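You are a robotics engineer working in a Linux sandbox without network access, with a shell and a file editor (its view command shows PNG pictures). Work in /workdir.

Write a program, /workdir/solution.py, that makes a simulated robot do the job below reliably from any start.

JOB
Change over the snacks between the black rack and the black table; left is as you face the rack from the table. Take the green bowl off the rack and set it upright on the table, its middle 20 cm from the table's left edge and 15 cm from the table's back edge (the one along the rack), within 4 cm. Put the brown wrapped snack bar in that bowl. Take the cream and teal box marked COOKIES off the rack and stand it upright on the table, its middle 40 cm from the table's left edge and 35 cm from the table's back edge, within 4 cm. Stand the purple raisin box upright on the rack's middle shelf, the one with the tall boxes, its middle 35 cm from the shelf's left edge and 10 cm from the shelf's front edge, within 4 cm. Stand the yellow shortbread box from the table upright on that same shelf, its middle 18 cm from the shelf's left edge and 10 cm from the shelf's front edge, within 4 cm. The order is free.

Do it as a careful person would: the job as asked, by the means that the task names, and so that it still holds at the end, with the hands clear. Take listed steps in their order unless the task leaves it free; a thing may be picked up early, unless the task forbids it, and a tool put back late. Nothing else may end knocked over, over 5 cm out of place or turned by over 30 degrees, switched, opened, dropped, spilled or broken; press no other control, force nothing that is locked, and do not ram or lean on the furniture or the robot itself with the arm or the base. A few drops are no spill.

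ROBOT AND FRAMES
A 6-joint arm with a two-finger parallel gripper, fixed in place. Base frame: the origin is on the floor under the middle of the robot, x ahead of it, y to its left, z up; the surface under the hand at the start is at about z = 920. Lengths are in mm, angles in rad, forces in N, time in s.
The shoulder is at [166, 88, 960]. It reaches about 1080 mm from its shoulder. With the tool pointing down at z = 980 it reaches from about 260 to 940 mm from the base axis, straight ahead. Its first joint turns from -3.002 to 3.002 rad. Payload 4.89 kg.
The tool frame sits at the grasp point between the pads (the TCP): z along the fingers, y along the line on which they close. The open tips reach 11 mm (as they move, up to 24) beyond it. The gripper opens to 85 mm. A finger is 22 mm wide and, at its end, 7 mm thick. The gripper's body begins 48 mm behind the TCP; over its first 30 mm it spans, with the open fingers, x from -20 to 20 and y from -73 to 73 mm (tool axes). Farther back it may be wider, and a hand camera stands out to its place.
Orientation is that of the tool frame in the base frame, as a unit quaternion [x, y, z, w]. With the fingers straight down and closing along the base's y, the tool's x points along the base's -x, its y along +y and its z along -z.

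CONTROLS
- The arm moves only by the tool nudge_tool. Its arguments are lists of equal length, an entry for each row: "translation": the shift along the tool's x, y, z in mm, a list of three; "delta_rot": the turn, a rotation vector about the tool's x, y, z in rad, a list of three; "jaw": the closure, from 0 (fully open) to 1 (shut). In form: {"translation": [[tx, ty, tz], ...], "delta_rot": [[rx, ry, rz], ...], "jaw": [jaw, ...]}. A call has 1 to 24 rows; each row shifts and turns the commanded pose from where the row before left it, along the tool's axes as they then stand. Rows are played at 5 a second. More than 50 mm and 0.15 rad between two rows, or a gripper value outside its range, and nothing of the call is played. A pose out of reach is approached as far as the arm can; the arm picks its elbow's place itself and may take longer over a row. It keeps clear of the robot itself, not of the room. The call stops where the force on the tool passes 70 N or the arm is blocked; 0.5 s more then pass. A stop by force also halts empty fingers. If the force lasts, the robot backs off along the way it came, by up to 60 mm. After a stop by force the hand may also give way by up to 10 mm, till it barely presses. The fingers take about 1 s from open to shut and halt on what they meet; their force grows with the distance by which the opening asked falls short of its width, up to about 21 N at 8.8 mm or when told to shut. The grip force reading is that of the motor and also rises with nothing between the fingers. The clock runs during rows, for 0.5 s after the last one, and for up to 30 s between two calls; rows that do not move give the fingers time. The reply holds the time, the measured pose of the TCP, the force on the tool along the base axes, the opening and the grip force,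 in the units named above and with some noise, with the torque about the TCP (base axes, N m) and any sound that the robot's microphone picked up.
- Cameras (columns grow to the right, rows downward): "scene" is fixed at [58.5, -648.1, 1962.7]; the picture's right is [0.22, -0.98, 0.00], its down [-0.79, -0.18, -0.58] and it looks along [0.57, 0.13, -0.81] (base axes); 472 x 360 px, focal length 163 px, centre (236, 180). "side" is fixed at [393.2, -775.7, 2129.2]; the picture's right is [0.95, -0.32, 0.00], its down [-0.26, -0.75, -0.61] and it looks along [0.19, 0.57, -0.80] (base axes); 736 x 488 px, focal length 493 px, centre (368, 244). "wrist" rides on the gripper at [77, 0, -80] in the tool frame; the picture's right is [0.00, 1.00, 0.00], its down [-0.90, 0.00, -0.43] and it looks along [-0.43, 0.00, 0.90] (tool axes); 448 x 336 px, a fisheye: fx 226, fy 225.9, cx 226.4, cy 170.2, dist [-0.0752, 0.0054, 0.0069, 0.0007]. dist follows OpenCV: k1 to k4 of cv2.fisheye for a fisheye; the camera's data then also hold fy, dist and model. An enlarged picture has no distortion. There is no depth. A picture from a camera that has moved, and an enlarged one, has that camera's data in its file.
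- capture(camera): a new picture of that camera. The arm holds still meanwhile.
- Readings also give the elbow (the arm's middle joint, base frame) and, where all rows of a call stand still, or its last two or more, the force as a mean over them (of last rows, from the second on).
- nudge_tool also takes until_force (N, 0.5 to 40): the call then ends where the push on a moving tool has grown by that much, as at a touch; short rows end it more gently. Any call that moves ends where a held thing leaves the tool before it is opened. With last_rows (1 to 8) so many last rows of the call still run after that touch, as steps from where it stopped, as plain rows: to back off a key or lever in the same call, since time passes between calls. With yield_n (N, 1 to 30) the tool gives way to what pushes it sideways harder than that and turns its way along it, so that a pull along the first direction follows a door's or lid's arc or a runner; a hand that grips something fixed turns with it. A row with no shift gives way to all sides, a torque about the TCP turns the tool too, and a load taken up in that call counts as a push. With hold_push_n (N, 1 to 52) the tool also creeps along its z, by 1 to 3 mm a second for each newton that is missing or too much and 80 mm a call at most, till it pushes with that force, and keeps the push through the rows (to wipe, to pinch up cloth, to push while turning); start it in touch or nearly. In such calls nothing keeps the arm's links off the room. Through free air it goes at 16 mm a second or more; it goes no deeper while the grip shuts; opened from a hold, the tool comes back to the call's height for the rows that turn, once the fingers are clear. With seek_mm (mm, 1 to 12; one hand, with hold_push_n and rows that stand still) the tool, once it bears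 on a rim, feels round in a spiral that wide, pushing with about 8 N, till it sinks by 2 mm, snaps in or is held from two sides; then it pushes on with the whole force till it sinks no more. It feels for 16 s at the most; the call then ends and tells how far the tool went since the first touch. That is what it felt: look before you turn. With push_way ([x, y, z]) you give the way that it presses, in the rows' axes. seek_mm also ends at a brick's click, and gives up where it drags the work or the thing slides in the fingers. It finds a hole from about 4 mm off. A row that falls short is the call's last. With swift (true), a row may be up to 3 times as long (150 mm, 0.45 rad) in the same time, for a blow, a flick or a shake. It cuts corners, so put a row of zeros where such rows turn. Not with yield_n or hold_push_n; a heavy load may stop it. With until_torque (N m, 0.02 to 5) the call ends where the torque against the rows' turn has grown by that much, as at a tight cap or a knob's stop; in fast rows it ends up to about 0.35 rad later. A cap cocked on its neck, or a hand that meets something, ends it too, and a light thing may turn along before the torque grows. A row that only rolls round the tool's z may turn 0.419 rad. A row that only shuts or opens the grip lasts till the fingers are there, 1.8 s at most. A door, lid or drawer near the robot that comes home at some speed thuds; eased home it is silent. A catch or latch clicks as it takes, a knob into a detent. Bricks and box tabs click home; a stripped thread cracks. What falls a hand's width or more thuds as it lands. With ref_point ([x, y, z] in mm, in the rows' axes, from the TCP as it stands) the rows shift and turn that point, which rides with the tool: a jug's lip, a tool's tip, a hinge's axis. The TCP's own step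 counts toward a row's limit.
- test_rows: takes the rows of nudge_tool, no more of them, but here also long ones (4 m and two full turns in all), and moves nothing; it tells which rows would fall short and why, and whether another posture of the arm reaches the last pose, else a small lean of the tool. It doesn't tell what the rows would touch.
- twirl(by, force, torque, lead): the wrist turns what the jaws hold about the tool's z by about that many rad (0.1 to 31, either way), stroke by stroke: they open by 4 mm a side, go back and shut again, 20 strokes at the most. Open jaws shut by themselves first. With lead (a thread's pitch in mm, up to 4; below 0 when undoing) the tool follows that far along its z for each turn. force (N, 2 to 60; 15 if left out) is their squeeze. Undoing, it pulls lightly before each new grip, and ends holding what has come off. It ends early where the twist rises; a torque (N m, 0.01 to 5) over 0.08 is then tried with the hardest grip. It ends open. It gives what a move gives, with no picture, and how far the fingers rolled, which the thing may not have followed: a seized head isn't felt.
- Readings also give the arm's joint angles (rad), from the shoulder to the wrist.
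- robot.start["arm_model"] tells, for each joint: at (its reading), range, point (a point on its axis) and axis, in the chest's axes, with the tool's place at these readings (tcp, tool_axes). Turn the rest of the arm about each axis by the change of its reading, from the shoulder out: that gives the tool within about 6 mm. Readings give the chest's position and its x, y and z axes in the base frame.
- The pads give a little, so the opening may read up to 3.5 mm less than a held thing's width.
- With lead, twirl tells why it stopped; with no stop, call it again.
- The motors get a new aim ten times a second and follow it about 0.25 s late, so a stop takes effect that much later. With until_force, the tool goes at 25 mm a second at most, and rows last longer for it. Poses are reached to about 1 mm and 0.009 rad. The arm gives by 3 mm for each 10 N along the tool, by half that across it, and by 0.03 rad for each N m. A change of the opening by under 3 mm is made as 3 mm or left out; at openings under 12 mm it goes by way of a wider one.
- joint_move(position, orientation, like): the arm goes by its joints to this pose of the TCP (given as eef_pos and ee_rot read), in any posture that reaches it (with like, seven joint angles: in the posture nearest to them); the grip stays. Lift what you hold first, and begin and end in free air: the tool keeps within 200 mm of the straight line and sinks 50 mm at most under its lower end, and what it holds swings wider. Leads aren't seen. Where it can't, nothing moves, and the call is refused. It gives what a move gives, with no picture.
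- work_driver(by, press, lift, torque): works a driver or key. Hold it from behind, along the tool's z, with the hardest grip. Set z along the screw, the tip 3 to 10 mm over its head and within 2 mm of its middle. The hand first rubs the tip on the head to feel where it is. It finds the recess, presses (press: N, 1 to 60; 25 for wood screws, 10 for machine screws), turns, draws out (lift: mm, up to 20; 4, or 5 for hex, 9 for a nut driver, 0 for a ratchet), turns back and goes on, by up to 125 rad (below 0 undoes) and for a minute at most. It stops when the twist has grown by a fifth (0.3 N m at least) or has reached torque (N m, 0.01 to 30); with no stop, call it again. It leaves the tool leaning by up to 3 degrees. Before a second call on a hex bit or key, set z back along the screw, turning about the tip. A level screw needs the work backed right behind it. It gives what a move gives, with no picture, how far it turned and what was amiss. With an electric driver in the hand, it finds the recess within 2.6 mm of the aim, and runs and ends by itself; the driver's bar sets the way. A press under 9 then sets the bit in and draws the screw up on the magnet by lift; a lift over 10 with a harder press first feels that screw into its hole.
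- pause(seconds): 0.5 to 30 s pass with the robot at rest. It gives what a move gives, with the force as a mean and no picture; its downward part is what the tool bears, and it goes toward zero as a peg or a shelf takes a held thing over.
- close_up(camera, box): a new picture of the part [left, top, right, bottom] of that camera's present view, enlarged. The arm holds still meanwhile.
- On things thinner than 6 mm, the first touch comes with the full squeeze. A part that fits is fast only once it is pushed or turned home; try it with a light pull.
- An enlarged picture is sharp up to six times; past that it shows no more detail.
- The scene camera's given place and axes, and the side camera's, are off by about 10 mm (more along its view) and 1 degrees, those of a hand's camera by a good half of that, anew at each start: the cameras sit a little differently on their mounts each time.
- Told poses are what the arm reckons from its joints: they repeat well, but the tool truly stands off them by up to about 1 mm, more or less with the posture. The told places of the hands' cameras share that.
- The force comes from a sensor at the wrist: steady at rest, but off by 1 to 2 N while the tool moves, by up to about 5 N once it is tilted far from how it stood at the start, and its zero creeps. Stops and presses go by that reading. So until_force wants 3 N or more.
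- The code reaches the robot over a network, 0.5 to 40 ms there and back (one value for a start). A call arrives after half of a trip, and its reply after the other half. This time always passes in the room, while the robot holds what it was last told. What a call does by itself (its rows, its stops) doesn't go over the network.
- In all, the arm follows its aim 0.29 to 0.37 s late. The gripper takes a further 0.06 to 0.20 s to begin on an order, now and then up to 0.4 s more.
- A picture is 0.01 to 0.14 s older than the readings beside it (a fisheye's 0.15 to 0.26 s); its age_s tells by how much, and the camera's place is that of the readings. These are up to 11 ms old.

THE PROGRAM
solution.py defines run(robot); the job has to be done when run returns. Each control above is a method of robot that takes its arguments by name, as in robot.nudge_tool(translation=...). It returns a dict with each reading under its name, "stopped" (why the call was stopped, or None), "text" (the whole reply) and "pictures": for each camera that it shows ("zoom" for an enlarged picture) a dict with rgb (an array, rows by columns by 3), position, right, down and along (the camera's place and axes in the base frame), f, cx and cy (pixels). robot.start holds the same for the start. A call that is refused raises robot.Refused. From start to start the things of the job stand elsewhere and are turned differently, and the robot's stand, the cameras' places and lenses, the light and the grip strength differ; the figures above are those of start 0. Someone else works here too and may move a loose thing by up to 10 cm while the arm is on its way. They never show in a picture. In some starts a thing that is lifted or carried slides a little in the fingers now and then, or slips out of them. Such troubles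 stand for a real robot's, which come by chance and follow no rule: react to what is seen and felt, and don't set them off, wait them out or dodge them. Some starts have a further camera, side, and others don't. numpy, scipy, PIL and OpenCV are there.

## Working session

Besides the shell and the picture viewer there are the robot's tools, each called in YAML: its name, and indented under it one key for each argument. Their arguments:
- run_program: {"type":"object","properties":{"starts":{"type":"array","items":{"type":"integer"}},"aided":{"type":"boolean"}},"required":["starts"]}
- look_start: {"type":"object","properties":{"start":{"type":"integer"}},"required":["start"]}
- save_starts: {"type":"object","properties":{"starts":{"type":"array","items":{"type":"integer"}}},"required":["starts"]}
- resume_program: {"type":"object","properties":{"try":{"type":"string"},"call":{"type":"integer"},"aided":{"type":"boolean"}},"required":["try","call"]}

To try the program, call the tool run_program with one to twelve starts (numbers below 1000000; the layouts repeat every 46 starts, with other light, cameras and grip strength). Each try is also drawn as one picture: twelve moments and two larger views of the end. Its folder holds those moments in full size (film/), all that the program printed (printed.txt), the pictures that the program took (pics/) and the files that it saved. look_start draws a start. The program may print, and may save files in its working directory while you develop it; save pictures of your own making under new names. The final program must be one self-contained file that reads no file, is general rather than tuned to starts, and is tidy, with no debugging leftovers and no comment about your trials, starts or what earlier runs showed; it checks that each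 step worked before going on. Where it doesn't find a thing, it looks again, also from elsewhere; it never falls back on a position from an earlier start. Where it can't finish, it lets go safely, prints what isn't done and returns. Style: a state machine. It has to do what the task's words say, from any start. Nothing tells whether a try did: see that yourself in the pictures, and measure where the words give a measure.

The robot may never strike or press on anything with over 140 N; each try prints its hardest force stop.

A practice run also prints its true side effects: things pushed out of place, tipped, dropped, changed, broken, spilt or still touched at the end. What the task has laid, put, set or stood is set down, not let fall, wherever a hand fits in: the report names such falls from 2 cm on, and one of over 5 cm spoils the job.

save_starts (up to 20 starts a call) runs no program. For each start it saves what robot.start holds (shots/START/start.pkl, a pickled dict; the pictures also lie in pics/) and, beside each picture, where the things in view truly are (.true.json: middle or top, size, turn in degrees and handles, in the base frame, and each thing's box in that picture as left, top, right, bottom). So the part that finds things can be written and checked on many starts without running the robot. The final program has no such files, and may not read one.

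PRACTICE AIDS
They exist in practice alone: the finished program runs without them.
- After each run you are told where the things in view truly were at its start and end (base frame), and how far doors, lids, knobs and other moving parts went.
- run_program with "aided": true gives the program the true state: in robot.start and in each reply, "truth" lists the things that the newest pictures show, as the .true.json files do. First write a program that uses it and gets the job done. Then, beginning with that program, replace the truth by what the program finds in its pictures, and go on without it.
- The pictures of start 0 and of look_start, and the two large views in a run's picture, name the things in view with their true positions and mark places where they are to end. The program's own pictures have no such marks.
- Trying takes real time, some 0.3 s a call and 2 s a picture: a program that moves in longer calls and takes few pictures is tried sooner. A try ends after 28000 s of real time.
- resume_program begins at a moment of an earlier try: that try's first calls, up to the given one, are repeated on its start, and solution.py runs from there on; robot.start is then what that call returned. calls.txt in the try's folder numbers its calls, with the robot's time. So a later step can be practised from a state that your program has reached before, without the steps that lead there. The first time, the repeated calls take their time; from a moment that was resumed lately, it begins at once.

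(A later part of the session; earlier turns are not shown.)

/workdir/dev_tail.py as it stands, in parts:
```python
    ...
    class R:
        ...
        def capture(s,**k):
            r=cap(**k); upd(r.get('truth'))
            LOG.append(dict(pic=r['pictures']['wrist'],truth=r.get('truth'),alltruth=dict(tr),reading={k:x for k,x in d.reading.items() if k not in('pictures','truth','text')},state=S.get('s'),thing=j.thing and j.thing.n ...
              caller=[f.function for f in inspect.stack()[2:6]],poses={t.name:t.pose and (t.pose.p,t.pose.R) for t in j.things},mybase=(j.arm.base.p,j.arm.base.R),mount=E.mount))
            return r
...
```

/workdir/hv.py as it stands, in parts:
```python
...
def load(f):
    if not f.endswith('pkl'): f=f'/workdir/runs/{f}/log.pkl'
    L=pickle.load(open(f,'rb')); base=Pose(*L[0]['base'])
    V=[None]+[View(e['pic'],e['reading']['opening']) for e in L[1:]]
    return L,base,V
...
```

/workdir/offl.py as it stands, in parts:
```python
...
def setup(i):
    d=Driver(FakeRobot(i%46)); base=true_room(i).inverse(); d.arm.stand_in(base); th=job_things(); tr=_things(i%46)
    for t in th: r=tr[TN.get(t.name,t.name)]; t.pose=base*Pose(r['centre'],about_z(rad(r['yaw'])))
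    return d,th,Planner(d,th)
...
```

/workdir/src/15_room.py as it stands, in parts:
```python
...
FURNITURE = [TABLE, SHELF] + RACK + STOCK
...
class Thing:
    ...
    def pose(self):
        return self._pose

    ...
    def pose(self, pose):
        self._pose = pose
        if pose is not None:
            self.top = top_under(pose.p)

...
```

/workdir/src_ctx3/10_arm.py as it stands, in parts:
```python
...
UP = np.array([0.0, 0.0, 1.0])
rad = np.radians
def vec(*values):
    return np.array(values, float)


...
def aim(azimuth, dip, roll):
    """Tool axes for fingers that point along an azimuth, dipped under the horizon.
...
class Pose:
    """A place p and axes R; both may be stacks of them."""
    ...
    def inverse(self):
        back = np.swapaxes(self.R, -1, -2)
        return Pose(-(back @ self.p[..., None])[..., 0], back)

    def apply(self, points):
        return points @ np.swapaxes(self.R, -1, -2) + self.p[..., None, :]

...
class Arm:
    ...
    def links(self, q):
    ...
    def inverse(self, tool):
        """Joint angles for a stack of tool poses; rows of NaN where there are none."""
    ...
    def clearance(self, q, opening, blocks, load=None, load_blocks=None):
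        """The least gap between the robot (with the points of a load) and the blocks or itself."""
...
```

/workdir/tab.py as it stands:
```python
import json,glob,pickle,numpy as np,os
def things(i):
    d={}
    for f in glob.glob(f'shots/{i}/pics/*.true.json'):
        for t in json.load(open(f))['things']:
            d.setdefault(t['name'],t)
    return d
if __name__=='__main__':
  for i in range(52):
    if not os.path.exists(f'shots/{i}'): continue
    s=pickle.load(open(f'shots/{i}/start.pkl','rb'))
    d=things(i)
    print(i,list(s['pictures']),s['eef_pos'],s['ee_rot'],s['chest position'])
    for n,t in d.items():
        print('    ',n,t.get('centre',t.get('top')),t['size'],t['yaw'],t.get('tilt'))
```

```bash
cd /workdir; cat src/50_job.py
```

```text
# ----------------------------------------------------------------------------
# The job
# ----------------------------------------------------------------------------
class Job:
    """A state machine: each state is a method that returns the next one."""
    GOAL_TOLERANCE, MAY_BE_MOVED = 27.0, 100.0
    TRIES_EACH, MOST_TROUBLES = 8, 25
    # Drawn-in postures from which the hand camera looks round without coming near any furniture.
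    LOOKOUTS = np.array([(0.2, -0.66, 1.45, 1.5, 1.85, -2.45), (-0.7, -0.66, 1.45, 1.6, 1.95, -2.45),
                         (-0.75, -0.66, 1.45, 1.5, 2.25, -2.45)])
    # For each top, the points to look at in a search, and from how far.
    SWEEPS = {TABLE_Z: ([(250, -480, TABLE_Z), (550, -300, TABLE_Z), (300, -180, TABLE_Z)], 480),
              SHELF_Z: ([(230, 190, SHELF_Z + 30), (470, 170, SHELF_Z + 50), (370, 200, SHELF_Z + 40)], 380)}

    def __init__(self, robot):
        self.robot, self.things, self.driver = robot, job_things(), Driver(robot)
        self.arm, self.planner = self.driver.arm, Planner(self.driver, self.things)
        self.eyes, self.bowl, self.bar = Eyes(self.driver, self.things), self.things[0], self.things[-1]
        self.tries, self.parked, self.false_alarms = Counter(), Counter(), Counter()
        self.troubles, self.room_found, self.checked = 0, False, set()
        self.thing = self.plan = self.hold = self.place = None

    def run(self):
        state = self.find_room
        while state is not None:
            try:
                state = state()
            except (Trouble, self.robot.Refused) as trouble:
                print(f"{state.__name__}: {trouble}")
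                self.troubles += 1
                state = self.recover if self.troubles < self.MOST_TROUBLES else \
                    self.give_up if self.troubles == self.MOST_TROUBLES else self.finish

    # States ------------------------------------------------------------------
    def find_room(self):
        """Draws the arm in, looks round and finds the table; each new attempt tips the camera further."""
        self.driver.gauge_grip()
        space, q = Space(self.arm, [], FULL_OPENING), self.driver.joints
        for posture in [[max(q[0], -0.8), *FOLDED[1:5], q[5]], *self.LOOKOUTS - vec(0, 0, 0, 0.15, 0, 0) * self.troubles]:
            self.travel(space.by_joints(self.driver.joints, posture), space)
            self.eyes.snap()
        self.room_found = self.eyes.find_room()
        if not self.room_found:
            raise Trouble("the table is not to be made out")
        return self.survey

    def survey(self):
        """Looks over the table and the shelf for the things."""
        self.sweep(TABLE_Z, least_gap=45)
        self.room_found = self.eyes.tune()
        if not self.room_found:
            raise Trouble("the table is not where it seemed to be")
        views = {TABLE_Z: self.eyes.first_views[:], SHELF_Z: self.sweep(SHELF_Z)}
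        for thing in self.things:
            thing.pose, sure = self.eyes.search(thing, views[thing.top], places_on(thing.top, 13))
            thing.doubt = 0.0 if sure else 25.0
        return self.choose

    def choose(self):
        """Picks the next thing to move and plans how; only if none can go to its goal is one put aside."""
        self.update()
        for make_room in (False, True):
            for thing in self.things:
                if not self.is_waiting(thing) or (thing is self.bar and self.is_waiting(self.bowl) and not make_room):
                    continue
                self.update(thing, *[self.bowl] * (thing is self.bar))
                self.plan = self.plan_for(thing, make_room) if self.is_waiting(thing) else None
                if self.plan is not None:
                    self.thing = thing
                    self.tries[thing] += 1
                    return self.approach
        return self.inspect

    def approach(self):
        """Takes the open hand to just before the thing, and looks whether it is still there."""
        thing, path = self.thing, self.plan.path
        space = self.planner.space(thing.open_to)
        self.checked.clear()
        self.driver.set_opening(thing.open_to)
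        self.travel(path, space)
        if self.eyes.follow(thing, self.eyes.snap()) is thing.pose or self.false_alarms[thing] >= 2:
            return self.take
        print(f"The {thing.name} is not where it was.")
        before, thing.doubt = thing.pose, self.MAY_BE_MOVED
        near = Space(self.arm, [thing.whereabouts()], thing.open_to).gaps(path) < 24
        self.travel(path[max(np.argmax(near) - 2, 0):][::-1], space)
        self.driver.set_opening(FULL_OPENING)
        self.update(thing)
        self.false_alarms[thing] += thing.pose is not None and thing.strayed(before) < 10
        return self.choose

    def take(self):
        """Closes in and grips."""
        thing, grip = self.thing, self.plan.grip
        thing.doubt = 30.0
        if self.driver.line(grip.tool, 5, until_force=6):
            raise Trouble(f"the hand met something on its way to the {thing.name}")
        if thing.grip_force is None:
            self.driver.set_opening(0)
        else:
            self.driver.squeeze(thing.width - thing.pad_give, thing.grip_force)
        if not self.is_holding(thing):
            raise Trouble(f"the fingers did not close on the {thing.name}")
        self.hold = grip.hold
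        return self.lift

    def lift(self):
        raised = self.planner.lift_off(self.thing, self.driver.tool, self.hold, self.plan.low)
        if raised is not None:
            self.check(self.driver.line(raised, 6))
        return self.carry

    def carry(self):
        """Takes the held thing to just over its place."""
        thing, plan = self.thing, self.plan
        places = self.planner.places(thing, self.hold, plan.poses, plan.pose_cost, self.driver.joints, plan.low)
        for i in [i for i in (0, 3, 12, 40) if i < len(places)]:
            path = self.planner.carry_route(thing, self.hold, self.driver.joints, places[i], plan.low)
            if path is not None:
                self.place = places[i]
                self.travel(path, self.planner.carrying(thing, self.hold), 0.7)
                return self.aim_at_bowl if thing is self.bar and self.bowl.contains(self.place.pose) else self.set_down
        raise Trouble(f"there is no way to carry the {thing.name}")

    def aim_at_bowl(self):
        """Looks whether the bowl is still under the bar."""
        pose = self.eyes.follow(self.bowl, self.eyes.snap(), [self.bar.block(self.driver.tool * self.hold)])
        if pose is None or pose is self.bowl.pose:
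            return self.set_down
        self.bowl.pose = pose
        self.plan.poses, self.plan.pose_cost = self.planner.goal_poses(self.bar)
        raise Trouble("the bowl is not where it was")

    def set_down(self):
        """Lowers the thing until it touches; a touch that comes early has to come twice."""
        touched_at = -np.inf
        for height, step in ((20, 5), *[(-14, 1.8)] * 4):
            stopped = self.driver.line(self.place.tool.shifted(UP * height), step, until_force=4)
            self.check()
            if stopped:
                height = self.driver.tool.p[2] - self.place.tool.p[2]
                if height < 7 or abs(height - touched_at) < 2.5:
                    return self.release
                touched_at = height
        raise Trouble(f"the {self.thing.name} did not touch down")

    def release(self):
        thing, place = self.thing, self.place
        self.driver.set_opening(thing.release_to, rows=4)
        self.let_go(doubt=12.0)
        self.check(self.driver.line(self.driver.tool.shifted(place.after.p - place.tool.p), 10))
        self.driver.set_opening(FULL_OPENING)
        return self.choose

    def recover(self):
        """Goes on with a thing that is still in the hand; else draws the hand back to look anew."""
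        thing = self.thing
        if not self.room_found:
            return self.find_room if self.troubles < 3 else self.finish
        if self.hold is not None and self.is_holding(thing):
            self.tries[thing] += 1
            if self.tries[thing] == self.TRIES_EACH - 2:
                self.plan.poses, self.plan.pose_cost = self.planner.parking_poses(thing)
            return self.lift if self.tries[thing] <= self.TRIES_EACH else self.give_up
        if self.hold is not None:
            self.let_go(self.MAY_BE_MOVED)
        self.draw_back()
        return self.choose

    def inspect(self):
        """Looks at all that has not been seen since the last move; what is not right is taken up again."""
        seen = len(self.checked)
        self.update(*self.things)
        return self.choose if len(self.checked) > seen else self.finish

    def give_up(self):
        """Lowers a held thing on to whatever is under it and lets go."""
        if self.hold is not None:
            if self.is_holding(self.thing) and not self.driver.line(self.driver.tool.shifted(-UP * 500), 3, until_force=5):
                return self.finish
            self.let_go(self.MAY_BE_MOVED)
            self.draw_back()
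        return self.finish

    def finish(self):
        undone = [thing.name for thing in self.things if not self.is_done(thing)]
        print("Not done: " + ", ".join(undone) if undone else "All done.")

    # What the states know ----------------------------------------------------
    def is_done(self, thing):
        if thing.pose is None or thing.doubt:
            return False
        if thing is self.bar:
            return self.bowl.contains(thing.pose)
        offset = thing.pose.p - UP * thing.size[2] / 2 - thing.goal
        return thing.upright and np.hypot(*offset[:2]) < self.GOAL_TOLERANCE and abs(offset[2]) < 15

    def is_waiting(self, thing):
        return thing.pose is not None and not self.is_done(thing) and self.tries[thing] < self.TRIES_EACH

    def is_holding(self, thing):
        return self.driver.grip > 3 and max(thing.width - 9, 1.5) < self.driver.opening < thing.width + 7

    def check(self, stopped=None):
        if self.hold is not None and not self.is_holding(self.thing):
            raise Trouble(f"the {self.thing.name} has left the fingers")
        if stopped:
            raise Trouble(stopped)

    def plan_for(self, thing, make_room):
        """A transfer to the goal; failing that, one to a place from which the thing is easier to take."""
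        plan, awkward = None, isinstance(thing, Box) and thing.on_shelf
        if not make_room and (thing is not self.bar or self.bowl.pose is not None):
            plan = self.planner.transfer(thing, *self.planner.goal_poses(thing))
        if plan is None and (make_room or awkward) and self.parked[thing] < 3:
            parking = self.planner.parking_poses(thing)
            plan = self.planner.transfer(thing, *parking)
            if plan is None and awkward and thing.upright:
                plan = self.planner.transfer(thing, *parking, pinch=True)
            self.parked[thing] += plan is not None
        return plan

    # Moving ------------------------------------------------------------------
    def travel(self, path, space, pace=1.0):
        self.check(self.driver.follow(path, pace * np.interp(space.gaps(path), [10, 50], [0.35, 0.95])))

    def let_go(self, doubt):
        """Notes that the thing is out of the hand, somewhere near where it was held."""
        thing = self.thing
        thing.pose, thing.doubt, self.hold = thing.resting(self.driver.tool * self.hold), doubt, None

    def draw_back(self):
        """Opens the hand and takes it away from the thing that it was at."""
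        if self.thing is not None:
            self.driver.set_opening(self.thing.open_to, rows=3)
            way_out = self.planner.way_out(self.thing)
            if way_out is not None:
                self.driver.line(way_out, 5, until_force=10)
        self.driver.set_opening(FULL_OPENING)

    # Looking -----------------------------------------------------------------
    def look_at(self, target, distance, hidden=(), least_gap=28, unlike=2):
        """Takes a picture of a point from the best viewpoint that differs from those of the last pictures."""
        space = self.planner.space(self.driver.opening)
        views = self.planner.viewpoints(target, distance, space, hidden, least_gap, self.eyes.last_views[-unlike:])
        for i in [i for i in (0, 10, 50) if i < len(views)]:
            path = space.route(self.driver.joints, views.q[i], max(least_gap - 5, 24))
            if path is not None:
                self.travel(path, space)
                break
        return self.eyes.snap()

    def sweep(self, top, least_gap=28):
        spots, distance = self.SWEEPS[top]
        return [self.look_at(vec(*spot), distance, least_gap=least_gap) for spot in spots]

    def update(self, *wanted):
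        """Looks at the wanted things and at all whose places are in doubt, unless that has just been done."""
        while True:
            due = [thing for thing in self.things if thing not in self.checked
                   and (thing in wanted or thing.pose is None or thing.doubt)]
            if not due:
                return
            thing = max(due, key=lambda thing: thing.doubt)
            if thing is self.bar and self.bowl not in self.checked and self.bowl.contains(thing.pose):
                thing = self.bowl
            self.locate(thing)
            self.checked.add(thing)

    def locate(self, thing):
        """Looks closely where a thing should be and, failing that, searches its own top and then the other."""
        for top in (None, thing.top, TABLE_Z + SHELF_Z - thing.top):
            if top is not None:
                thing.pose, thing.top = None, top
                thing.pose, thing.doubt = self.eyes.search(thing, self.sweep(top), places_on(top, 13))[0], 25.0
            if thing.pose is not None and self.look_closely(thing):
                return
        thing.pose, thing.top = None, TABLE_Z + SHELF_Z - thing.top

    def look_closely(self, thing):
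        """Fixes a thing's pose from two near views; tells whether it was there."""
        for attempt in range(3):
            aimed, distance = thing.pose.p, 300 + thing.doubt
            views = [self.look_at(aimed, distance, [thing], unlike=2 + 2 * (attempt > 0)) for _ in range(2)]
            places = places_on(thing.top, 12)
            pose, sure = self.eyes.search(thing, views, places[np.linalg.norm((places - aimed)[:, :2], axis=1) < 190])
            if sure and distance < 340 and np.linalg.norm(pose.p - aimed) < 110:
                thing.pose, thing.doubt = pose, 0.0
                self.note_the_rest(thing, views)
                return True
            if pose is None and attempt > 0:
                break
            thing.pose, thing.doubt = pose or thing.pose, 15.0 if sure else 35.0 if pose else self.MAY_BE_MOVED
        return False

    def note_the_rest(self, thing, views):
        """Takes from views of one thing what they show of the others."""
        if thing is self.bowl and self.eyes.finds_in(thing, self.bar, views):
            self.bar.pose, self.bar.doubt = thing.pose.shifted(UP * 12), 0.0
            self.checked.add(self.bar)
        for other in self.things:
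            if other is not thing and other not in self.checked and other.pose is not None and not other.doubt:
                if not (other is self.bar and self.is_done(other)) and self.eyes.misses(other, views):
                    other.doubt = self.MAY_BE_MOVED


def run(robot):
    Job(robot).run()
```

```bash
cd /workdir; cat src/46_sight.py; cat dev_tail.py; cat offl.py; cat ed.py
```

```text
class Eyes:
    """Keeps the hand camera's views, and reads the furniture and the things from them."""
    TABLE_TOP = Shape(np.stack(grid((0, TABLE_LENGTH), (-TABLE_DEPTH, 0), (TABLE_Z - 1, TABLE_Z)), 1), 14)
    VIEWS_TO_TUNE = 16
    LEAST_MERIT, SURE_MERIT = 1.1, 1.38

    def __init__(self, driver, things):
        self.driver, self.arm, self.things = driver, driver.arm, things
        pictures = driver.reading["pictures"]
        self.overview, self.first_views = View(pictures["scene"]), [View(pictures["wrist"], driver.opening)]
        self.last_views, self.mount, self.cast, self.tuned_with = [], np.zeros(6), None, 0

    def snap(self):
        self.driver.rest()
        view = View(self.driver.robot.capture(camera="wrist")["pictures"]["wrist"], self.driver.opening)
        view.camera = self.arm.base * view.told * mount_error(self.mount)
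        self.last_views = self.last_views[-3:] + [view]
        if len(self.first_views) < self.VIEWS_TO_TUNE:
            self.first_views.append(view)
        return view

    def stand_in(self, base):
        self.arm.stand_in(base)
        for view in self.first_views + self.last_views:
            view.camera = base * view.told * mount_error(self.mount)

    def find_room(self):
        """Finds the table with no knowledge of where it is; tells whether that worked."""
        self.stand_in(Pose(np.zeros(3)))
        self.stand_in(find_table([self.overview] + self.first_views))
        return self.fit_table() > 0.68

    def fit_table(self):
        """Puts the table's edges on those in the pictures; tells how well they fit."""
        fits = [settle(self.TABLE_TOP, Pose(np.zeros(3)), self.first_views, [SHELF] + RACK[1:] + STOCK[3:],
                       level_moves(700), vec(300, -400, TABLE_Z), spans, lambda view: 1 - np.clip(view.greenness * 10, 0, 1))
                for spans in ((50, 18, 7, 3), (16, 6, 3))]
        error, fit, _ = max(fits, key=lambda fit: fit[1])
        self.stand_in(error.inverse() * self.arm.base)
        return fit

    def tune(self):
        """Works out the camera's mount, the table's place and the colour cast; tells whether all agree."""
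        self.mount, self.tuned_with = calibrate(self.first_views, self.mount), len(self.first_views)
        self.stand_in(self.arm.base)
        tones = np.concatenate([top_tones(view, TABLE_Z) for view in self.first_views])
        self.cast = np.median(tones - tones[:, 1:2], 0)
        return self.fit_table() > 0.76

    def neighbours(self, thing):
        """The blocks of the other standing things whose places are known."""
        return [other.block() for other in self.things
                if other is not thing and other.pose is not None and not other.doubt and not isinstance(other, Bar)]

    def search(self, thing, views, places):
        """The pose over the places that suits the thing best, or None; and whether that is beyond doubt."""
        if self.tuned_with < len(self.first_views):
            self.tune()
        finder, neighbours = Finder(thing, self.cast), self.neighbours(thing)
        best, merit = None, self.LEAST_MERIT
        for attitude in thing.attitudes:
            poses = finder.guesses(places, attitude, views, SCREENS + neighbours, 4)
            if thing.pose is not None and abs(thing.pose.R[2] @ attitude[2]) > 0.8:
                poses.append(thing.resting(thing.pose))
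            for pose in poses:
                pose, worth = finder.refine(pose, views, SCREENS + neighbours)
                if worth > merit and least_gap(pose.apply(finder.inside)[None], 0, neighbours + STOCK)[0] > -4:
                    best, merit = pose, worth
            if merit > self.SURE_MERIT:
                break
        return best, merit > self.SURE_MERIT

    def follow(self, thing, view, held=()):
        """The thing's pose if a close view bears it out, else one near it that fits the view, else None."""
        shape, moves = Shape(thing.corners(), 7), level_moves(thing.size[0] / 2)
        blocks = SCREENS + self.neighbours(thing) + list(held)

        def fitted(poses, ways, spans):
            fits = [settle(shape, pose, [view], blocks, ways, pose.p, spans) for pose in poses]
            return sorted([fit[:2] for fit in fits if fit[2] > 35], key=lambda fit: -fit[1])

        own = fitted([thing.pose], moves, (5, 2))
        shifts = np.stack(grid(np.arange(-96, 97, 24), np.arange(-96, 97, 24), [0]), 1)
        rivals = fitted([thing.pose.shifted(shift) for shift in shifts if np.hypot(*shift[:2]) < 112], moves[:2], (14,))
        rivals = fitted([pose for pose, _ in rivals[:5]], moves, (5, 2))
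        rival, rival_fit = next((fit for fit in rivals if np.linalg.norm(fit[0].p - thing.pose.p) > 16), (None, 0))
        if not own or own[0][1] > max(0.6, rival_fit - 0.07):
            return thing.pose
        return rival if rival_fit > 0.72 else None

    def misses(self, thing, views):
        """Whether views that were taken for something else show that the thing has gone from its place."""
        views = [view for view in views if np.linalg.norm(view.camera.p - thing.pose.p) < 600]
        finder = Finder(thing, self.cast)
        _, fit, count = settle(finder.fine, thing.pose, views, SCREENS + self.neighbours(thing),
                               level_moves(thing.size[0] / 2), thing.pose.p, (12, 4))
        return count > 70 and fit < 0.58

    def finds_in(self, bowl, bar, views):
        """Whether the bowl shows the bar's colours within."""
        inside = bowl.pose.apply(bowl.rings(24, [(10, 25), (24, 25), (38, 28)]))
        return Finder(bar, self.cast).coverage(lambda view: inside, views, bowl.top, SCREENS)[0][0] > 0.15


def run(robot):
    import time,traceback,pickle,inspect
    np.set_printoptions(suppress=True,precision=1,linewidth=200)
    TN={'green bowl':'bowl'}; j=Job(robot); t0=time.time(); E=j.eyes; d=j.driver; tr={}; LOG=[]; TXT=[]; S={}
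    def note(*a): TXT.append('[%.0f] '%d.reading['t']+' '.join(str(x) for x in a))
    def say(*a): print(*a); note(*a)
    aided='truth' in robot.start
    def upd(truth):
        for t in truth or []:
            if 'centre' in t and not(t['name']=='bowl' and t['centre'][2]>1580): tr[t['name']]=t
    base=None
    if aided:
        T=[t for t in robot.start['truth'] if t['name']=='black table'][0]; upd(robot.start['truth'])
        base=(Pose(vec(*T['top'][:2],0),about_z(rad(T['yaw'])))*Pose([-737.2,414.5,0])).inverse()
    LOG.append(dict(start=robot.start,base=base and (base.p,base.R)))
    def err(thing,pose):
        t=tr.get(TN.get(thing.name,thing.name))
        if t is None or pose is None: return None
        q=j.arm.base*Pose(t['centre'],about_z(rad(t['yaw'])))
        return vec(*((pose.p-q.p)@q.R)[:2],0 if isinstance(thing,Bowl) else np.degrees(wrap(pose.yaw-q.yaw,np.pi)))
    cap=robot.capture
    class R:
        Refused=robot.Refused
        def __getattr__(s,k): return getattr(robot,k)
        def capture(s,**k):
            r=cap(**k); upd(r.get('truth'))
            LOG.append(dict(pic=r['pictures']['wrist'],truth=r.get('truth'),alltruth=dict(tr),reading={k:x for k,x in d.reading.items() if k not in('pictures','truth','text')},state=S.get('s'),thing=j.thing and j.thing.name,hold=j.hold and (j.hold.p,j.hold.R),
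              caller=[f.function for f in inspect.stack()[2:6]],poses={t.name:t.pose and (t.pose.p,t.pose.R) for t in j.things},mybase=(j.arm.base.p,j.arm.base.R),mount=E.mount))
            return r
    d.robot=R()
    def hook(obj,name,after):
        f=getattr(obj,name)
        def g(*a,**k):
            if obj is j and not a: S['s']=name if name in STATES else S.get('s')
            r=f(*a,**k); after(r,*a,**k); return r
        g.__name__=name; setattr(obj,name,g)
    STATES='find_room survey choose approach take lift carry aim_at_bowl set_down release recover inspect give_up finish'.split()
    def st(name):
        def after(n):
            if name=='choose' and n.__name__=='approach':
                z=j.plan.grip.tool.R[:,2]; note(f'PLAN {j.thing.name} az{np.degrees(np.arctan2(z[1],z[0])):.0f} dip{np.degrees(np.arcsin(-z[2])):.0f} cam{j.plan.grip.tool.R[2,0]:.1f} cost{j.plan.grip.cost:.0f} low{j.plan.low} to {j.plan.place.pose.p.round()}')
            if name=='take':
                note('took',d.opening,d.grip,'give %.2f'%d.give)
                if j.thing.grip_force and abs(d.grip-j.thing.grip_force)>5: say('  grip',j.thing.name,d.grip,d.opening)
            if name=='set_down':
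                dz=d.tool.p[2]-j.place.tool.p[2]; note('down dz %.1f'%dz,d.force,d.opening,d.grip)
                if abs(dz)>12: say('  down',j.thing.name,'dz %.0f'%dz)
        return after
    for n in STATES: hook(j,n,st(n))
    def a_tune(fit,*a):
        e=base and (j.arm.base*base.inverse()); S['room']=e and vec(*(e.apply(vec(300,-150,0)[None])[0]-[300,-150,0])[:2],np.degrees(e.yaw))
        note('tune',len(E.first_views),'fit %.2f'%fit,'mount',E.mount,'roomerr',S['room'])
        if fit<(0.75 if len(E.first_views)<6 else .92) or (e and np.abs(S['room']).max()>(25 if len(E.first_views)<6 else 6)): say('  tune',len(E.first_views),'fit %.2f'%fit,S['room'])
    hook(E,'fit_table',a_tune)
    ref=Finder.refine
    def refine(s,*a,**k):
        r=ref(s,*a,**k); S.setdefault('m',[]).append((r[1],r[0])); return r
    Finder.refine=refine
    def a_search(r,thing,views,places):
        M=S.pop('m'); m=max([x[0] for x in M if x[1] is r[0]] or [x[0] for x in M]); e=err(thing,r[0])
        t=('search',len(LOG)-1,thing.name,len(views),'merit %.2f'%m,r[0] and r[0].p.round(),r[0] and 'yaw %.0f tilt %.0f'%(np.degrees(r[0].yaw),np.degrees(r[0].tilt)),'err',e)
        (say if not r[1] or (e is not None and np.abs(e).max()>(7 if len(views)==2 else 15)) else note)(' ',*t)
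    hook(E,'search',a_search)
    hook(E,'follow',lambda r,thing,*a: (note if r is thing.pose and np.abs(err(thing,r) if aided else 0).max()<12 else say)('  follow',len(LOG)-1,thing.name,'same' if r is thing.pose else r and (r.p-thing.pose.p).round(),'err',err(thing,thing.pose)))
    hook(E,'misses',lambda r,thing,*a: r and say('  misses',len(LOG)-1,thing.name,err(thing,thing.pose)))
    def a_play(r,tools,jaws=None,**o):
        if (r and not o) or (not r and np.linalg.norm(d.tool.p-tools.p[-1])>6): say('  PLAY',S.get('s'),str(r)[:60],d.tool.p,'aim',tools.p[-1],'' if r else (d.joints.round(2).tolist(),d.reading['text'][-300:]))
    hook(d,'play',a_play)
    hook(d,'set_opening',lambda r,o,**k: S.get('s')=='take' and note('   ask %.1f'%o,d.opening,d.grip))
    try: j.run()
    except Exception: traceback.print_exc()
    print('t %.0f real %.0f pics %d'%(d.reading['t'],time.time()-t0,len(LOG)),'room',S.get('room'))
    LOG[0]['final']=(j.arm.base.p,j.arm.base.R,E.mount)
    pickle.dump(LOG,open('log.pkl','wb')); open('notes.txt','w').write('\n'.join(TXT)+'\n')
import glob,pickle,time,sys
def load_src(upto='99'):
    return ''.join(open(f).read() for f in sorted(glob.glob('/workdir/src/*.py')) if f.split('/')[-1][:2]<=upto)
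exec(compile(load_src(),'all','exec'))
from tab import things as _things
np.set_printoptions(suppress=True,precision=2,linewidth=170)
TN={'green bowl':'bowl'}
def true_room(i):
    T=_things(i%46)['black table']; return Pose(vec(*T['top'][:2],0),about_z(rad(T['yaw'])))*Pose([-737.2,414.5,0])
class FakeRobot:
    def __init__(s,i): s.start=pickle.load(open(f'/workdir/shots/{i}/start.pkl','rb'))
def setup(i):
    d=Driver(FakeRobot(i%46)); base=true_room(i).inverse(); d.arm.stand_in(base); th=job_things(); tr=_things(i%46)
    for t in th: r=tr[TN.get(t.name,t.name)]; t.pose=base*Pose(r['centre'],about_z(rad(r['yaw'])))
    return d,th,Planner(d,th)
def setq(d,q):
    d.reading=dict(d.reading); d.reading['joint angles']=np.insert(q,2,0)
def desc(tool):
    z=tool.R[:,2]; return f'az{np.degrees(np.arctan2(z[1],z[0])):.0f} dip{np.degrees(np.arcsin(-z[2])):.0f} cam{tool.R[2,0]:.1f}'
def sub(f,a,b):
    f='/workdir/src/'+f; s=open(f).read(); assert s.count(a)==1,(f,a,s.count(a)); open(f,'w').write(s.replace(a,b))
def between(f,a,b,new):
    f='/workdir/src/'+f; s=open(f).read(); i=s.index(a); j=s.index(b,i); open(f,'w').write(s[:i]+new+s[j:])
```

```bash
cd /workdir; cat runs/032_start158/notes.txt | cut -c1-220 | grep -n -i -E "PLAY|PLAN|block" | head -30; grep -n -i "blocked" runs/032_start158/calls.txt | head -3; head -c 1500 runs/032_start158/printed.txt; ls runs/032_start158 runs/032_start158/film
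```

```text
11:[97] PLAN green bowl az90 dip62 cam-0.0 cost0 lowFalse to [ 200. -150.  944.]
19:[166] PLAN cookie box az64 dip15 cam1.0 cost24 lowFalse to [ 400. -350.  982.]
27:[241] PLAN shortbread box az80 dip30 cam0.9 cost24 lowFalse to [  99.  139. 1302.]
35:[311] PLAN raisin box az-1 dip35 cam-0.8 cost27 lowFalse to [ 269.  139. 1332.]
36:[319]   PLAY approach stopped in row 17: the arm was blocked (upper arm on somethi [ 121.6 -393.  1078.5] aim [ 121.8 -398.  1078. ] 
38:[351] PLAN raisin box az-1 dip35 cam-0.8 cost28 lowFalse to [ 269.  139. 1332.]
39:[360]   PLAY approach stopped in row 21: the arm was blocked (upper arm on somethi [ 123.2 -393.1 1080. ] aim [ 122.9 -397.4 1078. ] 
41:[379] PLAN raisin box az-1 dip35 cam-0.8 cost27 lowFalse to [ 269.  139. 1332.]
42:[391]   PLAY approach stopped in row 13: the arm was blocked (upper arm on somethi [ 114.6 -395.6 1092. ] aim [ 122.9 -396.7 1078. ] 
44:[410] PLAN raisin box az-2 dip35 cam-0.8 cost26 lowFalse to [ 269.  139. 1332.]
45:[418]   PLAY approach stopped in row 16: the arm was blocked (upper arm on somethi [ 120.2 -393.3 1079.6] aim [ 121.1 -397.5 1078. ] 
47:[456] PLAN raisin box az-2 dip35 cam-0.8 cost26 lowFalse to [ 269.  139. 1332.]
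48:[465]   PLAY approach stopped in row 22: the arm was blocked (upper arm on somethi [ 122.7 -391.3 1078.7] aim [ 122.2 -396.3 1078. ] 
50:[484] PLAN raisin box az-1 dip35 cam-0.8 cost28 lowFalse to [ 269.  139. 1332.]
51:[497]   PLAY approach stopped in row 15: the arm was blocked (upper arm on somethi [ 116.8 -395.8 1087.6] aim [ 122.9 -396.8 1078. ] 
53:[516] PLAN raisin box az-1 dip35 cam-0.8 cost28 lowFalse to [ 269.  139. 1332.]
54:[524]   PLAY approach stopped in row 17: the arm was blocked (upper arm on somethi [ 121.6 -393.9 1078.3] aim [ 121.8 -398.7 1078. ] 
56:[552] PLAN raisin box az-1 dip35 cam-0.8 cost28 lowFalse to [ 269.  139. 1332.]
57:[562]   PLAY approach stopped in row 22: the arm was blocked (upper arm on somethi [ 122.2 -393.7 1079.8] aim [ 122.9 -397.5 1078. ] 
60:[600] PLAN snack bar az27 dip90 cam-0.0 cost0 lowFalse to [ 192. -153.  964.]
  PLAY approach stopped in row 17: the arm was blocked (upper arm on somethi [ 121.6 -393.  1078.5] aim [ 121.8 -398.  1078. ] 
approach: stopped in row 17: the arm was blocked (upper arm on something outside); the commanded pose is now the measured one
  PLAY approach stopped in row 21: the arm was blocked (upper arm on somethi [ 123.2 -393.1 1080. ] aim [ 122.9 -397.4 1078. ] 
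approach: stopped in row 21: the arm was blocked (upper arm on something outside); the commanded pose is now the measured one
  PLAY approach stopped in row 13: the arm was blocked (upper arm on somethi [ 114.6 -395.6 1092. ] aim [ 122.9 -396.7 1078. ] 
approach: stopped in row 13: the arm was blocked (upper arm on something outside); the commanded pose is now the measured one
  PLAY approach stopped in row 16: the arm was blocked (upper arm on somethi [ 120.2 -393.3 1079.6] aim [ 121.1 -397.5 1078. ] 
approach: stopped in row 16: the arm was blocked (upper arm on something outside); the commanded pose is now the measured one
  PLAY approach stopped in row 22: the arm was blocked (upper arm on somethi [ 122.7 -391.3 1078.7] aim [ 122.2 -396.3 1078. ] 
approach: stopped in row 22: the arm was blocked (upper arm on something outside); the commanded pose is now the measured one
  PLAY approach stopped in row 15: the arm was blocked (upper arm on somethi [ 116.8 -395.8 1087.6] aim [ 122.9 -396.8 1078. ] 
approach: stopped in row 15: the arm was blocked (upper arm on something outside); the commanded pose runs/032_start158:
calls.txt
film
film.png
log.pkl
notes.txt
pics
printed.txt
solution.py

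runs/032_start158/film:
00_0s.png
01_38s.png
02_66s.png
03_97s.png
04_128s.png
05_169s.png
06_229s.png
07_288s.png
08_360s.png
09_455s.png
10_569s.png
11_692s.png
```

```bash
cd /workdir; grep -n "\b31[0-9]\.\|\b32[0-9]\." runs/032_start158/calls.txt | cut -c1-250 | head; cat > b1.py <<'E'
from offl import *
d,th,P=setup(158)
arm=d.arm
print('pivot',arm.pivot,'yaw',np.degrees(arm.base.yaw))
for t in th: print(t.name,t.pose.p)
for p in ([121.6,-393,1078.5],[114.6,-395.6,1092],[122,-398,1078]):
  for roll in (0,np.pi):
    tool=Pose(p,aim(rad(-1.),rad(35.),roll))
    if tool.R[2,0]>0: continue
    q=arm.inverse(tool); print(q)
    left,elbow,wrist,link,_=arm.links(q); print('elbow',elbow,'left',left,'elbow out',elbow+138*left,'wrist',wrist)
    for i,b in enumerate(FURNITURE+arm.own_blocks):
        g=arm.clearance(q,85,[b])
        if g<59: print(i,b.pose.p,b.half,g)
E
python b1.py
```

```text
125:125 310.8 s pause
126:126 310.8 s capture
127:127 315.0 s nudge_tool
128:128 319.0 s nudge_tool
129:129 320.7 s nudge_tool
130:130 324.9 s nudge_tool
131:131 326.2 s nudge_tool
pivot [-237.62 -307.87  960.  ] yaw 45.00000000000001
green bowl [ 296.67   98.15 1290.  ]
cookie box [ 479.81  105.93 1327.  ]
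shortbread box [ 557.59 -319.75  957.  ]
raisin box [ 208.28 -396.12  987.  ]
snack bar [ 484.76 -125.29  931.  ]
[[-2.09 -1.03  2.6   1.95  0.67 -1.1 ]]
elbow [[-332.93   43.34 1179.52]] left [[0.97 0.26 0.  ]] elbow out [[-199.75   79.49 1179.52]] wrist [[-230.26 -334.97 1180.32]]
1 [ 352.5  342.  1244.5] [442.5 308.   20.5] [41.4]
5 [ -72.   45. 1150.] [  21.   21. 1150.] [34.96]
[[-2.15 -1.07  2.55  1.78  0.64 -1.2 ]]
elbow [[-312.25   56.96 1164.82]] left [[0.98 0.2  0.  ]] elbow out [[-177.04   84.62 1164.82]] wrist [[-234.02 -325.43 1201.14]]
1 [ 352.5  342.  1244.5] [442.5 308.   20.5] [29.96]
5 [ -72.   45. 1150.] [  21.   21. 1150.] [15.31]
[[-2.1  -1.01  2.59  1.95  0.66 -1.11]]
elbow [[-329.41   40.5  1185.47]] left [[0.97 0.25 0.  ]] elbow out [[-195.97   75.66 1185.47]] wrist [[-229.54 -338.53 1180.64]]
1 [ 352.5  342.  1244.5] [442.5 308.   20.5] [35.47]
5 [ -72.   45. 1150.] [  21.   21. 1150.] [30.08]
```

View /workdir/runs/032_start158/film/08_360s.png

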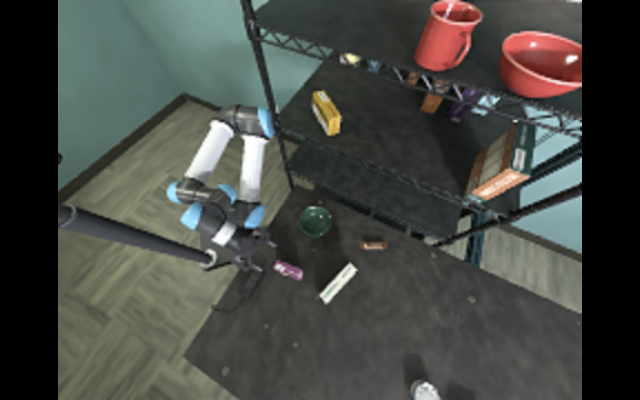

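```bash
cd /workdir; cp solution.py /tmp/sol_keep.py; cat > solution.py <<'E'
def run(robot):
    s=robot.start
    for k in ('t','eef_pos','ee_rot','joint angles','elbow','wrist_force','stopped','text'): print(k,s.get(k))
    robot.close_up(camera='scene',box=[110,60,230,150])
    try: robot.capture(camera='side')
    except Exception as e: print(e)
E
```

```text
(no output)
```

resume_program:
  try: "032_start158"
  call: 128
  aided: true

```text
start 158: the program ran to its end; ended at 319 s after 2 calls; force stops 0; side effects: none; picture: runs/033_start158/film.png
truly, at the start (base frame, mm): bowl middle [725.0, -91.0, 1290.0], turned -126.0 degrees; black table top [674.0, -764.0, 920.0], turned -45.0 degrees; cookie box middle [860.0, -215.0, 1327.0], turned 19.0 degrees; raisin box middle [313.0, -377.0, 987.0], turned 142.0 degrees; rack's box shelf top [941.0, 47.0, 1265.0], turned -45.0 degrees; shortbread box middle [615.0, -570.0, 957.0], turned -145.0 degrees; snack bar middle [700.0, -382.0, 931.0], turned 162.0 degrees; mug middle [754.0, -161.0, 1614.0], turned -98.0 degrees
truly, at the end (base frame, mm): bowl middle [477.0, -199.0, 945.0], turned -23.0 degrees; black table top [674.0, -764.0, 920.0], turned -45.0 degrees; cookie box middle [481.0, -479.0, 982.0], turned 26.0 degrees; raisin box middle [313.0, -377.0, 987.0], turned 142.0 degrees; rack's box shelf top [941.0, 47.0, 1265.0], turned -45.0 degrees; shortbread box middle [610.0, 80.0, 1302.0], turned -85.0 degrees; snack bar middle [700.0, -382.0, 931.0], turned 162.0 degrees; camera power brick middle [149.0, -368.0, 935.0], turned -45.0 degrees; camera low-voltage lead middle [173.0, -262.0, 913.0]; camera mains cord middle [-41.0, -431.0, 761.0]
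t 319.0
eef_pos [251.8, -315.5, 1078.2]
ee_rot [0.342, 0.82, -0.18, 0.423]
joint angles [-2.079, -1.005, 0.0, 2.595, 1.972, 0.674, -1.101]
elbow [240.9, 310.0, 1188.0]
wrist_force [0.7, 1.7, 1.7]
stopped stopped in row 17: the arm was blocked (upper arm on something outside); the commanded pose is now the measured one
text t: 319.0
eef_pos: [251.8, -315.5, 1078.2]
ee_rot: [0.342, 0.82, -0.18, 0.423]
wrist_force: [0.7, 1.7, 1.7]
ft_torque: [0.05, 0.15, -0.14]
opening: 85.2
grasp_force: 0.0
joint angles: [-2.079, -1.005, 0.0, 2.595, 1.972, 0.674, -1.101]
elbow: [240.9, 310.0, 1188.0]
joints allow a turn about the tool's z of: [4.014, -1.92]
the upper arm leant on something, up to 96 N
chest position: [-1.6, 0.9, 960.0]
chest axes: [[1.0, -0.0001, 0.0019], [0.0001, 1.0, -0.0011], [-0.0019, 0.0011, 1.0]]
hardest press of base, trunk or arm so far: 95 N
stops so far: 1
stopped in row 17: the arm was blocked (upper arm on something outside); the commanded pose is now the measured one
```

```bash
cd /workdir; cp /tmp/sol_keep.py solution.py; ls runs/033_start158/pics; cat > b1.py <<'E'
from offl import *
d,th,P=setup(158)
arm=d.arm
q=np.array([[-2.079, -1.005, 2.595, 1.972, 0.674, -1.101]])
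left,elbow,wrist,link,tool=arm.links(q); print('pivot',arm.pivot,'elbow',elbow,'left',left,'elbow out',elbow+138*left,'wrist',wrist, tool.p)
print('told elbow',arm.base.apply(vec(240.9,310,1188)[None]))
for i,b in enumerate(FURNITURE+arm.own_blocks):
    g=arm.clearance(q,85,[b])
    if g<59: print(i,b.pose.p,b.half,g)
print(_things(20)["rack's box shelf"])
E
python b1.py
```

```text
160_zoom.json
160_zoom.png
161_side.json
161_side.png
pivot [-237.62 -307.87  960.  ] elbow [[-335.8    37.21 1187.84]] left [[0.96 0.27 0.  ]] elbow out [[-203.07   74.97 1187.84]] wrist [[-228.54 -339.76 1180.31]] [[ 123.01 -394.75 1077.44]]
told elbow [[-329.19   39.39 1188.  ]]
1 [ 352.5  342.  1244.5] [442.5 308.   20.5] [41.25]
5 [ -72.   45. 1150.] [  21.   21. 1150.] [36.83]Traceback (most recent call last):
  File "/workdir/b1.py", line 10, in <module>
    print(_things(20)["rack's box shelf"])
          ^^^^^^^
NameError: name '_things' is not defined. Did you mean: 'Thing'?
```

View /workdir/runs/033_start158/film.png

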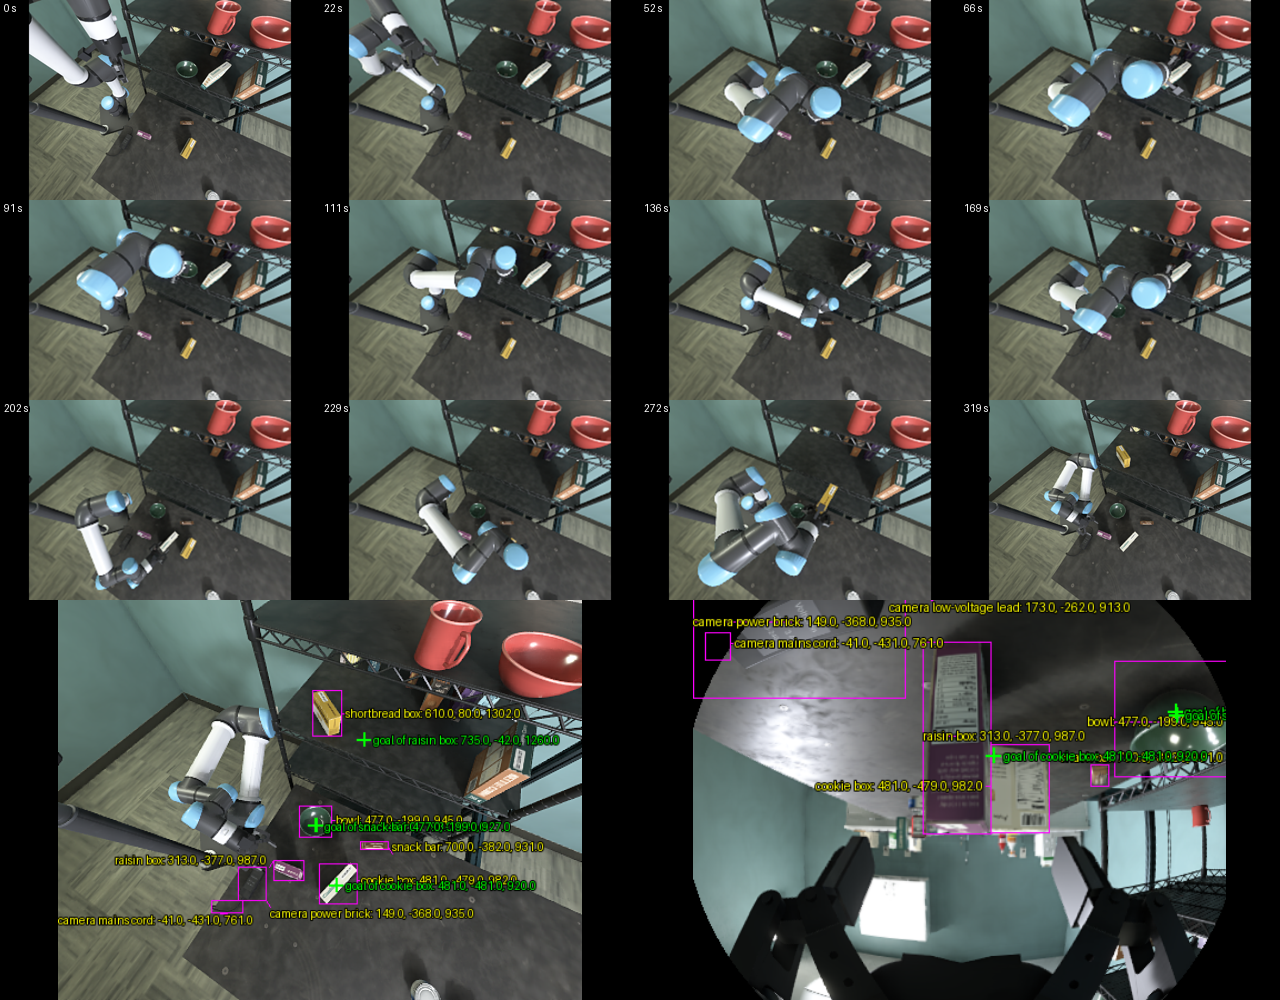

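View /workdir/runs/033_start158/pics/161_side.png

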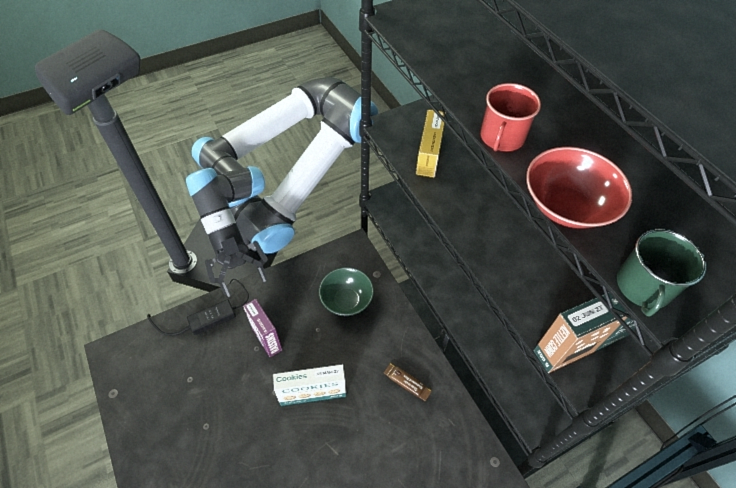

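View /workdir/runs/033_start158/pics/160_zoom.png

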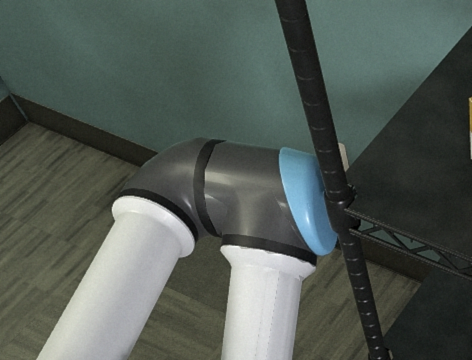

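```bash
cd /workdir; grep -n -E " (35[5-9]|36[01]|38[6-9]|39[012]|49[3-8])\.[0-9] s" runs/032_start158/calls.txt; cat runs/033_start158/pics/160_zoom.json; cat > b2.py <<'E'
from offl import *
import json
d,th,P=setup(158); arm=d.arm
q=np.array([[-2.079, -1.005, 2.595, 1.972, 0.674, -1.101]])
left,elbow,wrist,link,tool=arm.links(q); left,elbow,wrist=left[0],elbow[0],wrist[0]
out=[]
for n,sc in (('160_zoom',2),('161_side',3)):
    c=json.load(open(f'runs/033_start158/pics/{n}.json')); im=cv2.imread(f'runs/033_start158/pics/{n}.png')
    im=cv2.resize(im,None,fx=sc,fy=sc,interpolation=cv2.INTER_CUBIC)
    R=np.array([c['right'],c['down'],c['along']])
    def pr(P):
        P=arm.base.inverse().apply(np.atleast_2d(P)); x=(P-c['position'])@R.T
        return (x[:,:2]/x[:,2:]*c['f']+[c['cx'],c['cy']])*sc
    def poly(P,col): cv2.polylines(im,[pr(P).astype(np.int32)],False,col,1,cv2.LINE_AA)
    a=np.linspace(0,2*np.pi,40)[:,None]; o=np.cross(left,UP)
    for C in (elbow,arm.pivot):
        for D in (72,138,213): poly(C+D*left+60*(np.cos(a)*o+np.sin(a)*UP),(0,255,255))
    poly([arm.pivot+138*left,elbow+138*left,elbow+7*left,wrist+7*left],(0,0,255))
    poly([[-72,45,900],[-72,45,1600]],(0,255,0)); poly([[-86,400,1265],[-86,36,1265],[300,36,1265]],(0,255,0)); poly([[0,-829,920],[0,0,920],[400,0,920]],(0,255,0))
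    if sc==3: im=im[150:900,450:1300]
    cv2.imwrite(f'v/b2_{sc}.png',im)
E
python b2.py
```

```text
141:141 355.0 s nudge_tool
142:142 359.9 s nudge_tool
143:143 361.6 s nudge_tool
153:153 388.0 s nudge_tool
154:154 390.9 s nudge_tool
155:155 392.6 s nudge_tool
191:191 493.1 s nudge_tool
192:192 496.6 s nudge_tool
193:193 498.3 s nudge_tool
{"position": [402.2, -493.6, 1809.5], "right": [0.9461, -0.324, 0.0], "down": [-0.2898, -0.8463, -0.447], "along": [0.1448, 0.4229, -0.8945], "f": 673.8, "cx": 495.6, "cy": 475.0, "age_s": 0.084}
```

View /workdir/v/b2_3.png

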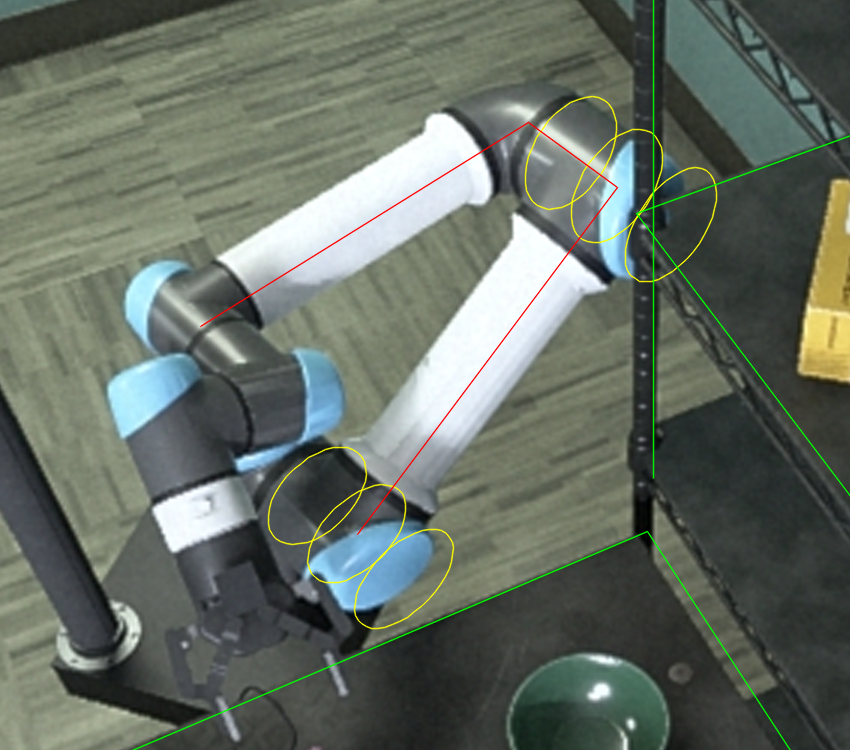

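View /workdir/v/b2_2.png

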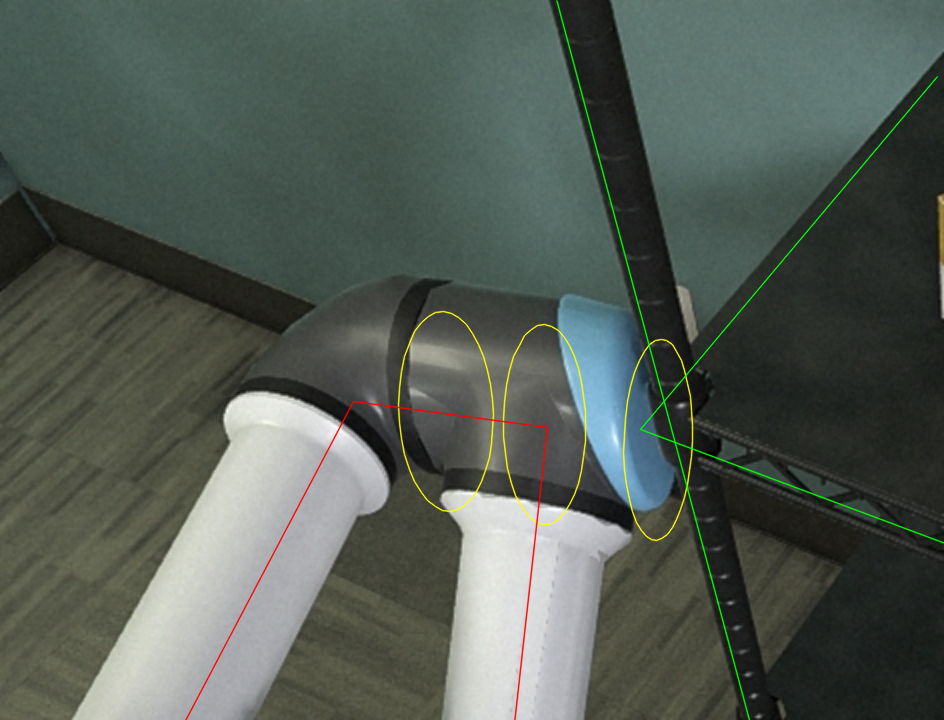

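```bash
cd /workdir; cat > solution.py <<'E'
def run(robot):
    s=robot.start
    print(s['text'])
E
```

```text
(no output)
```

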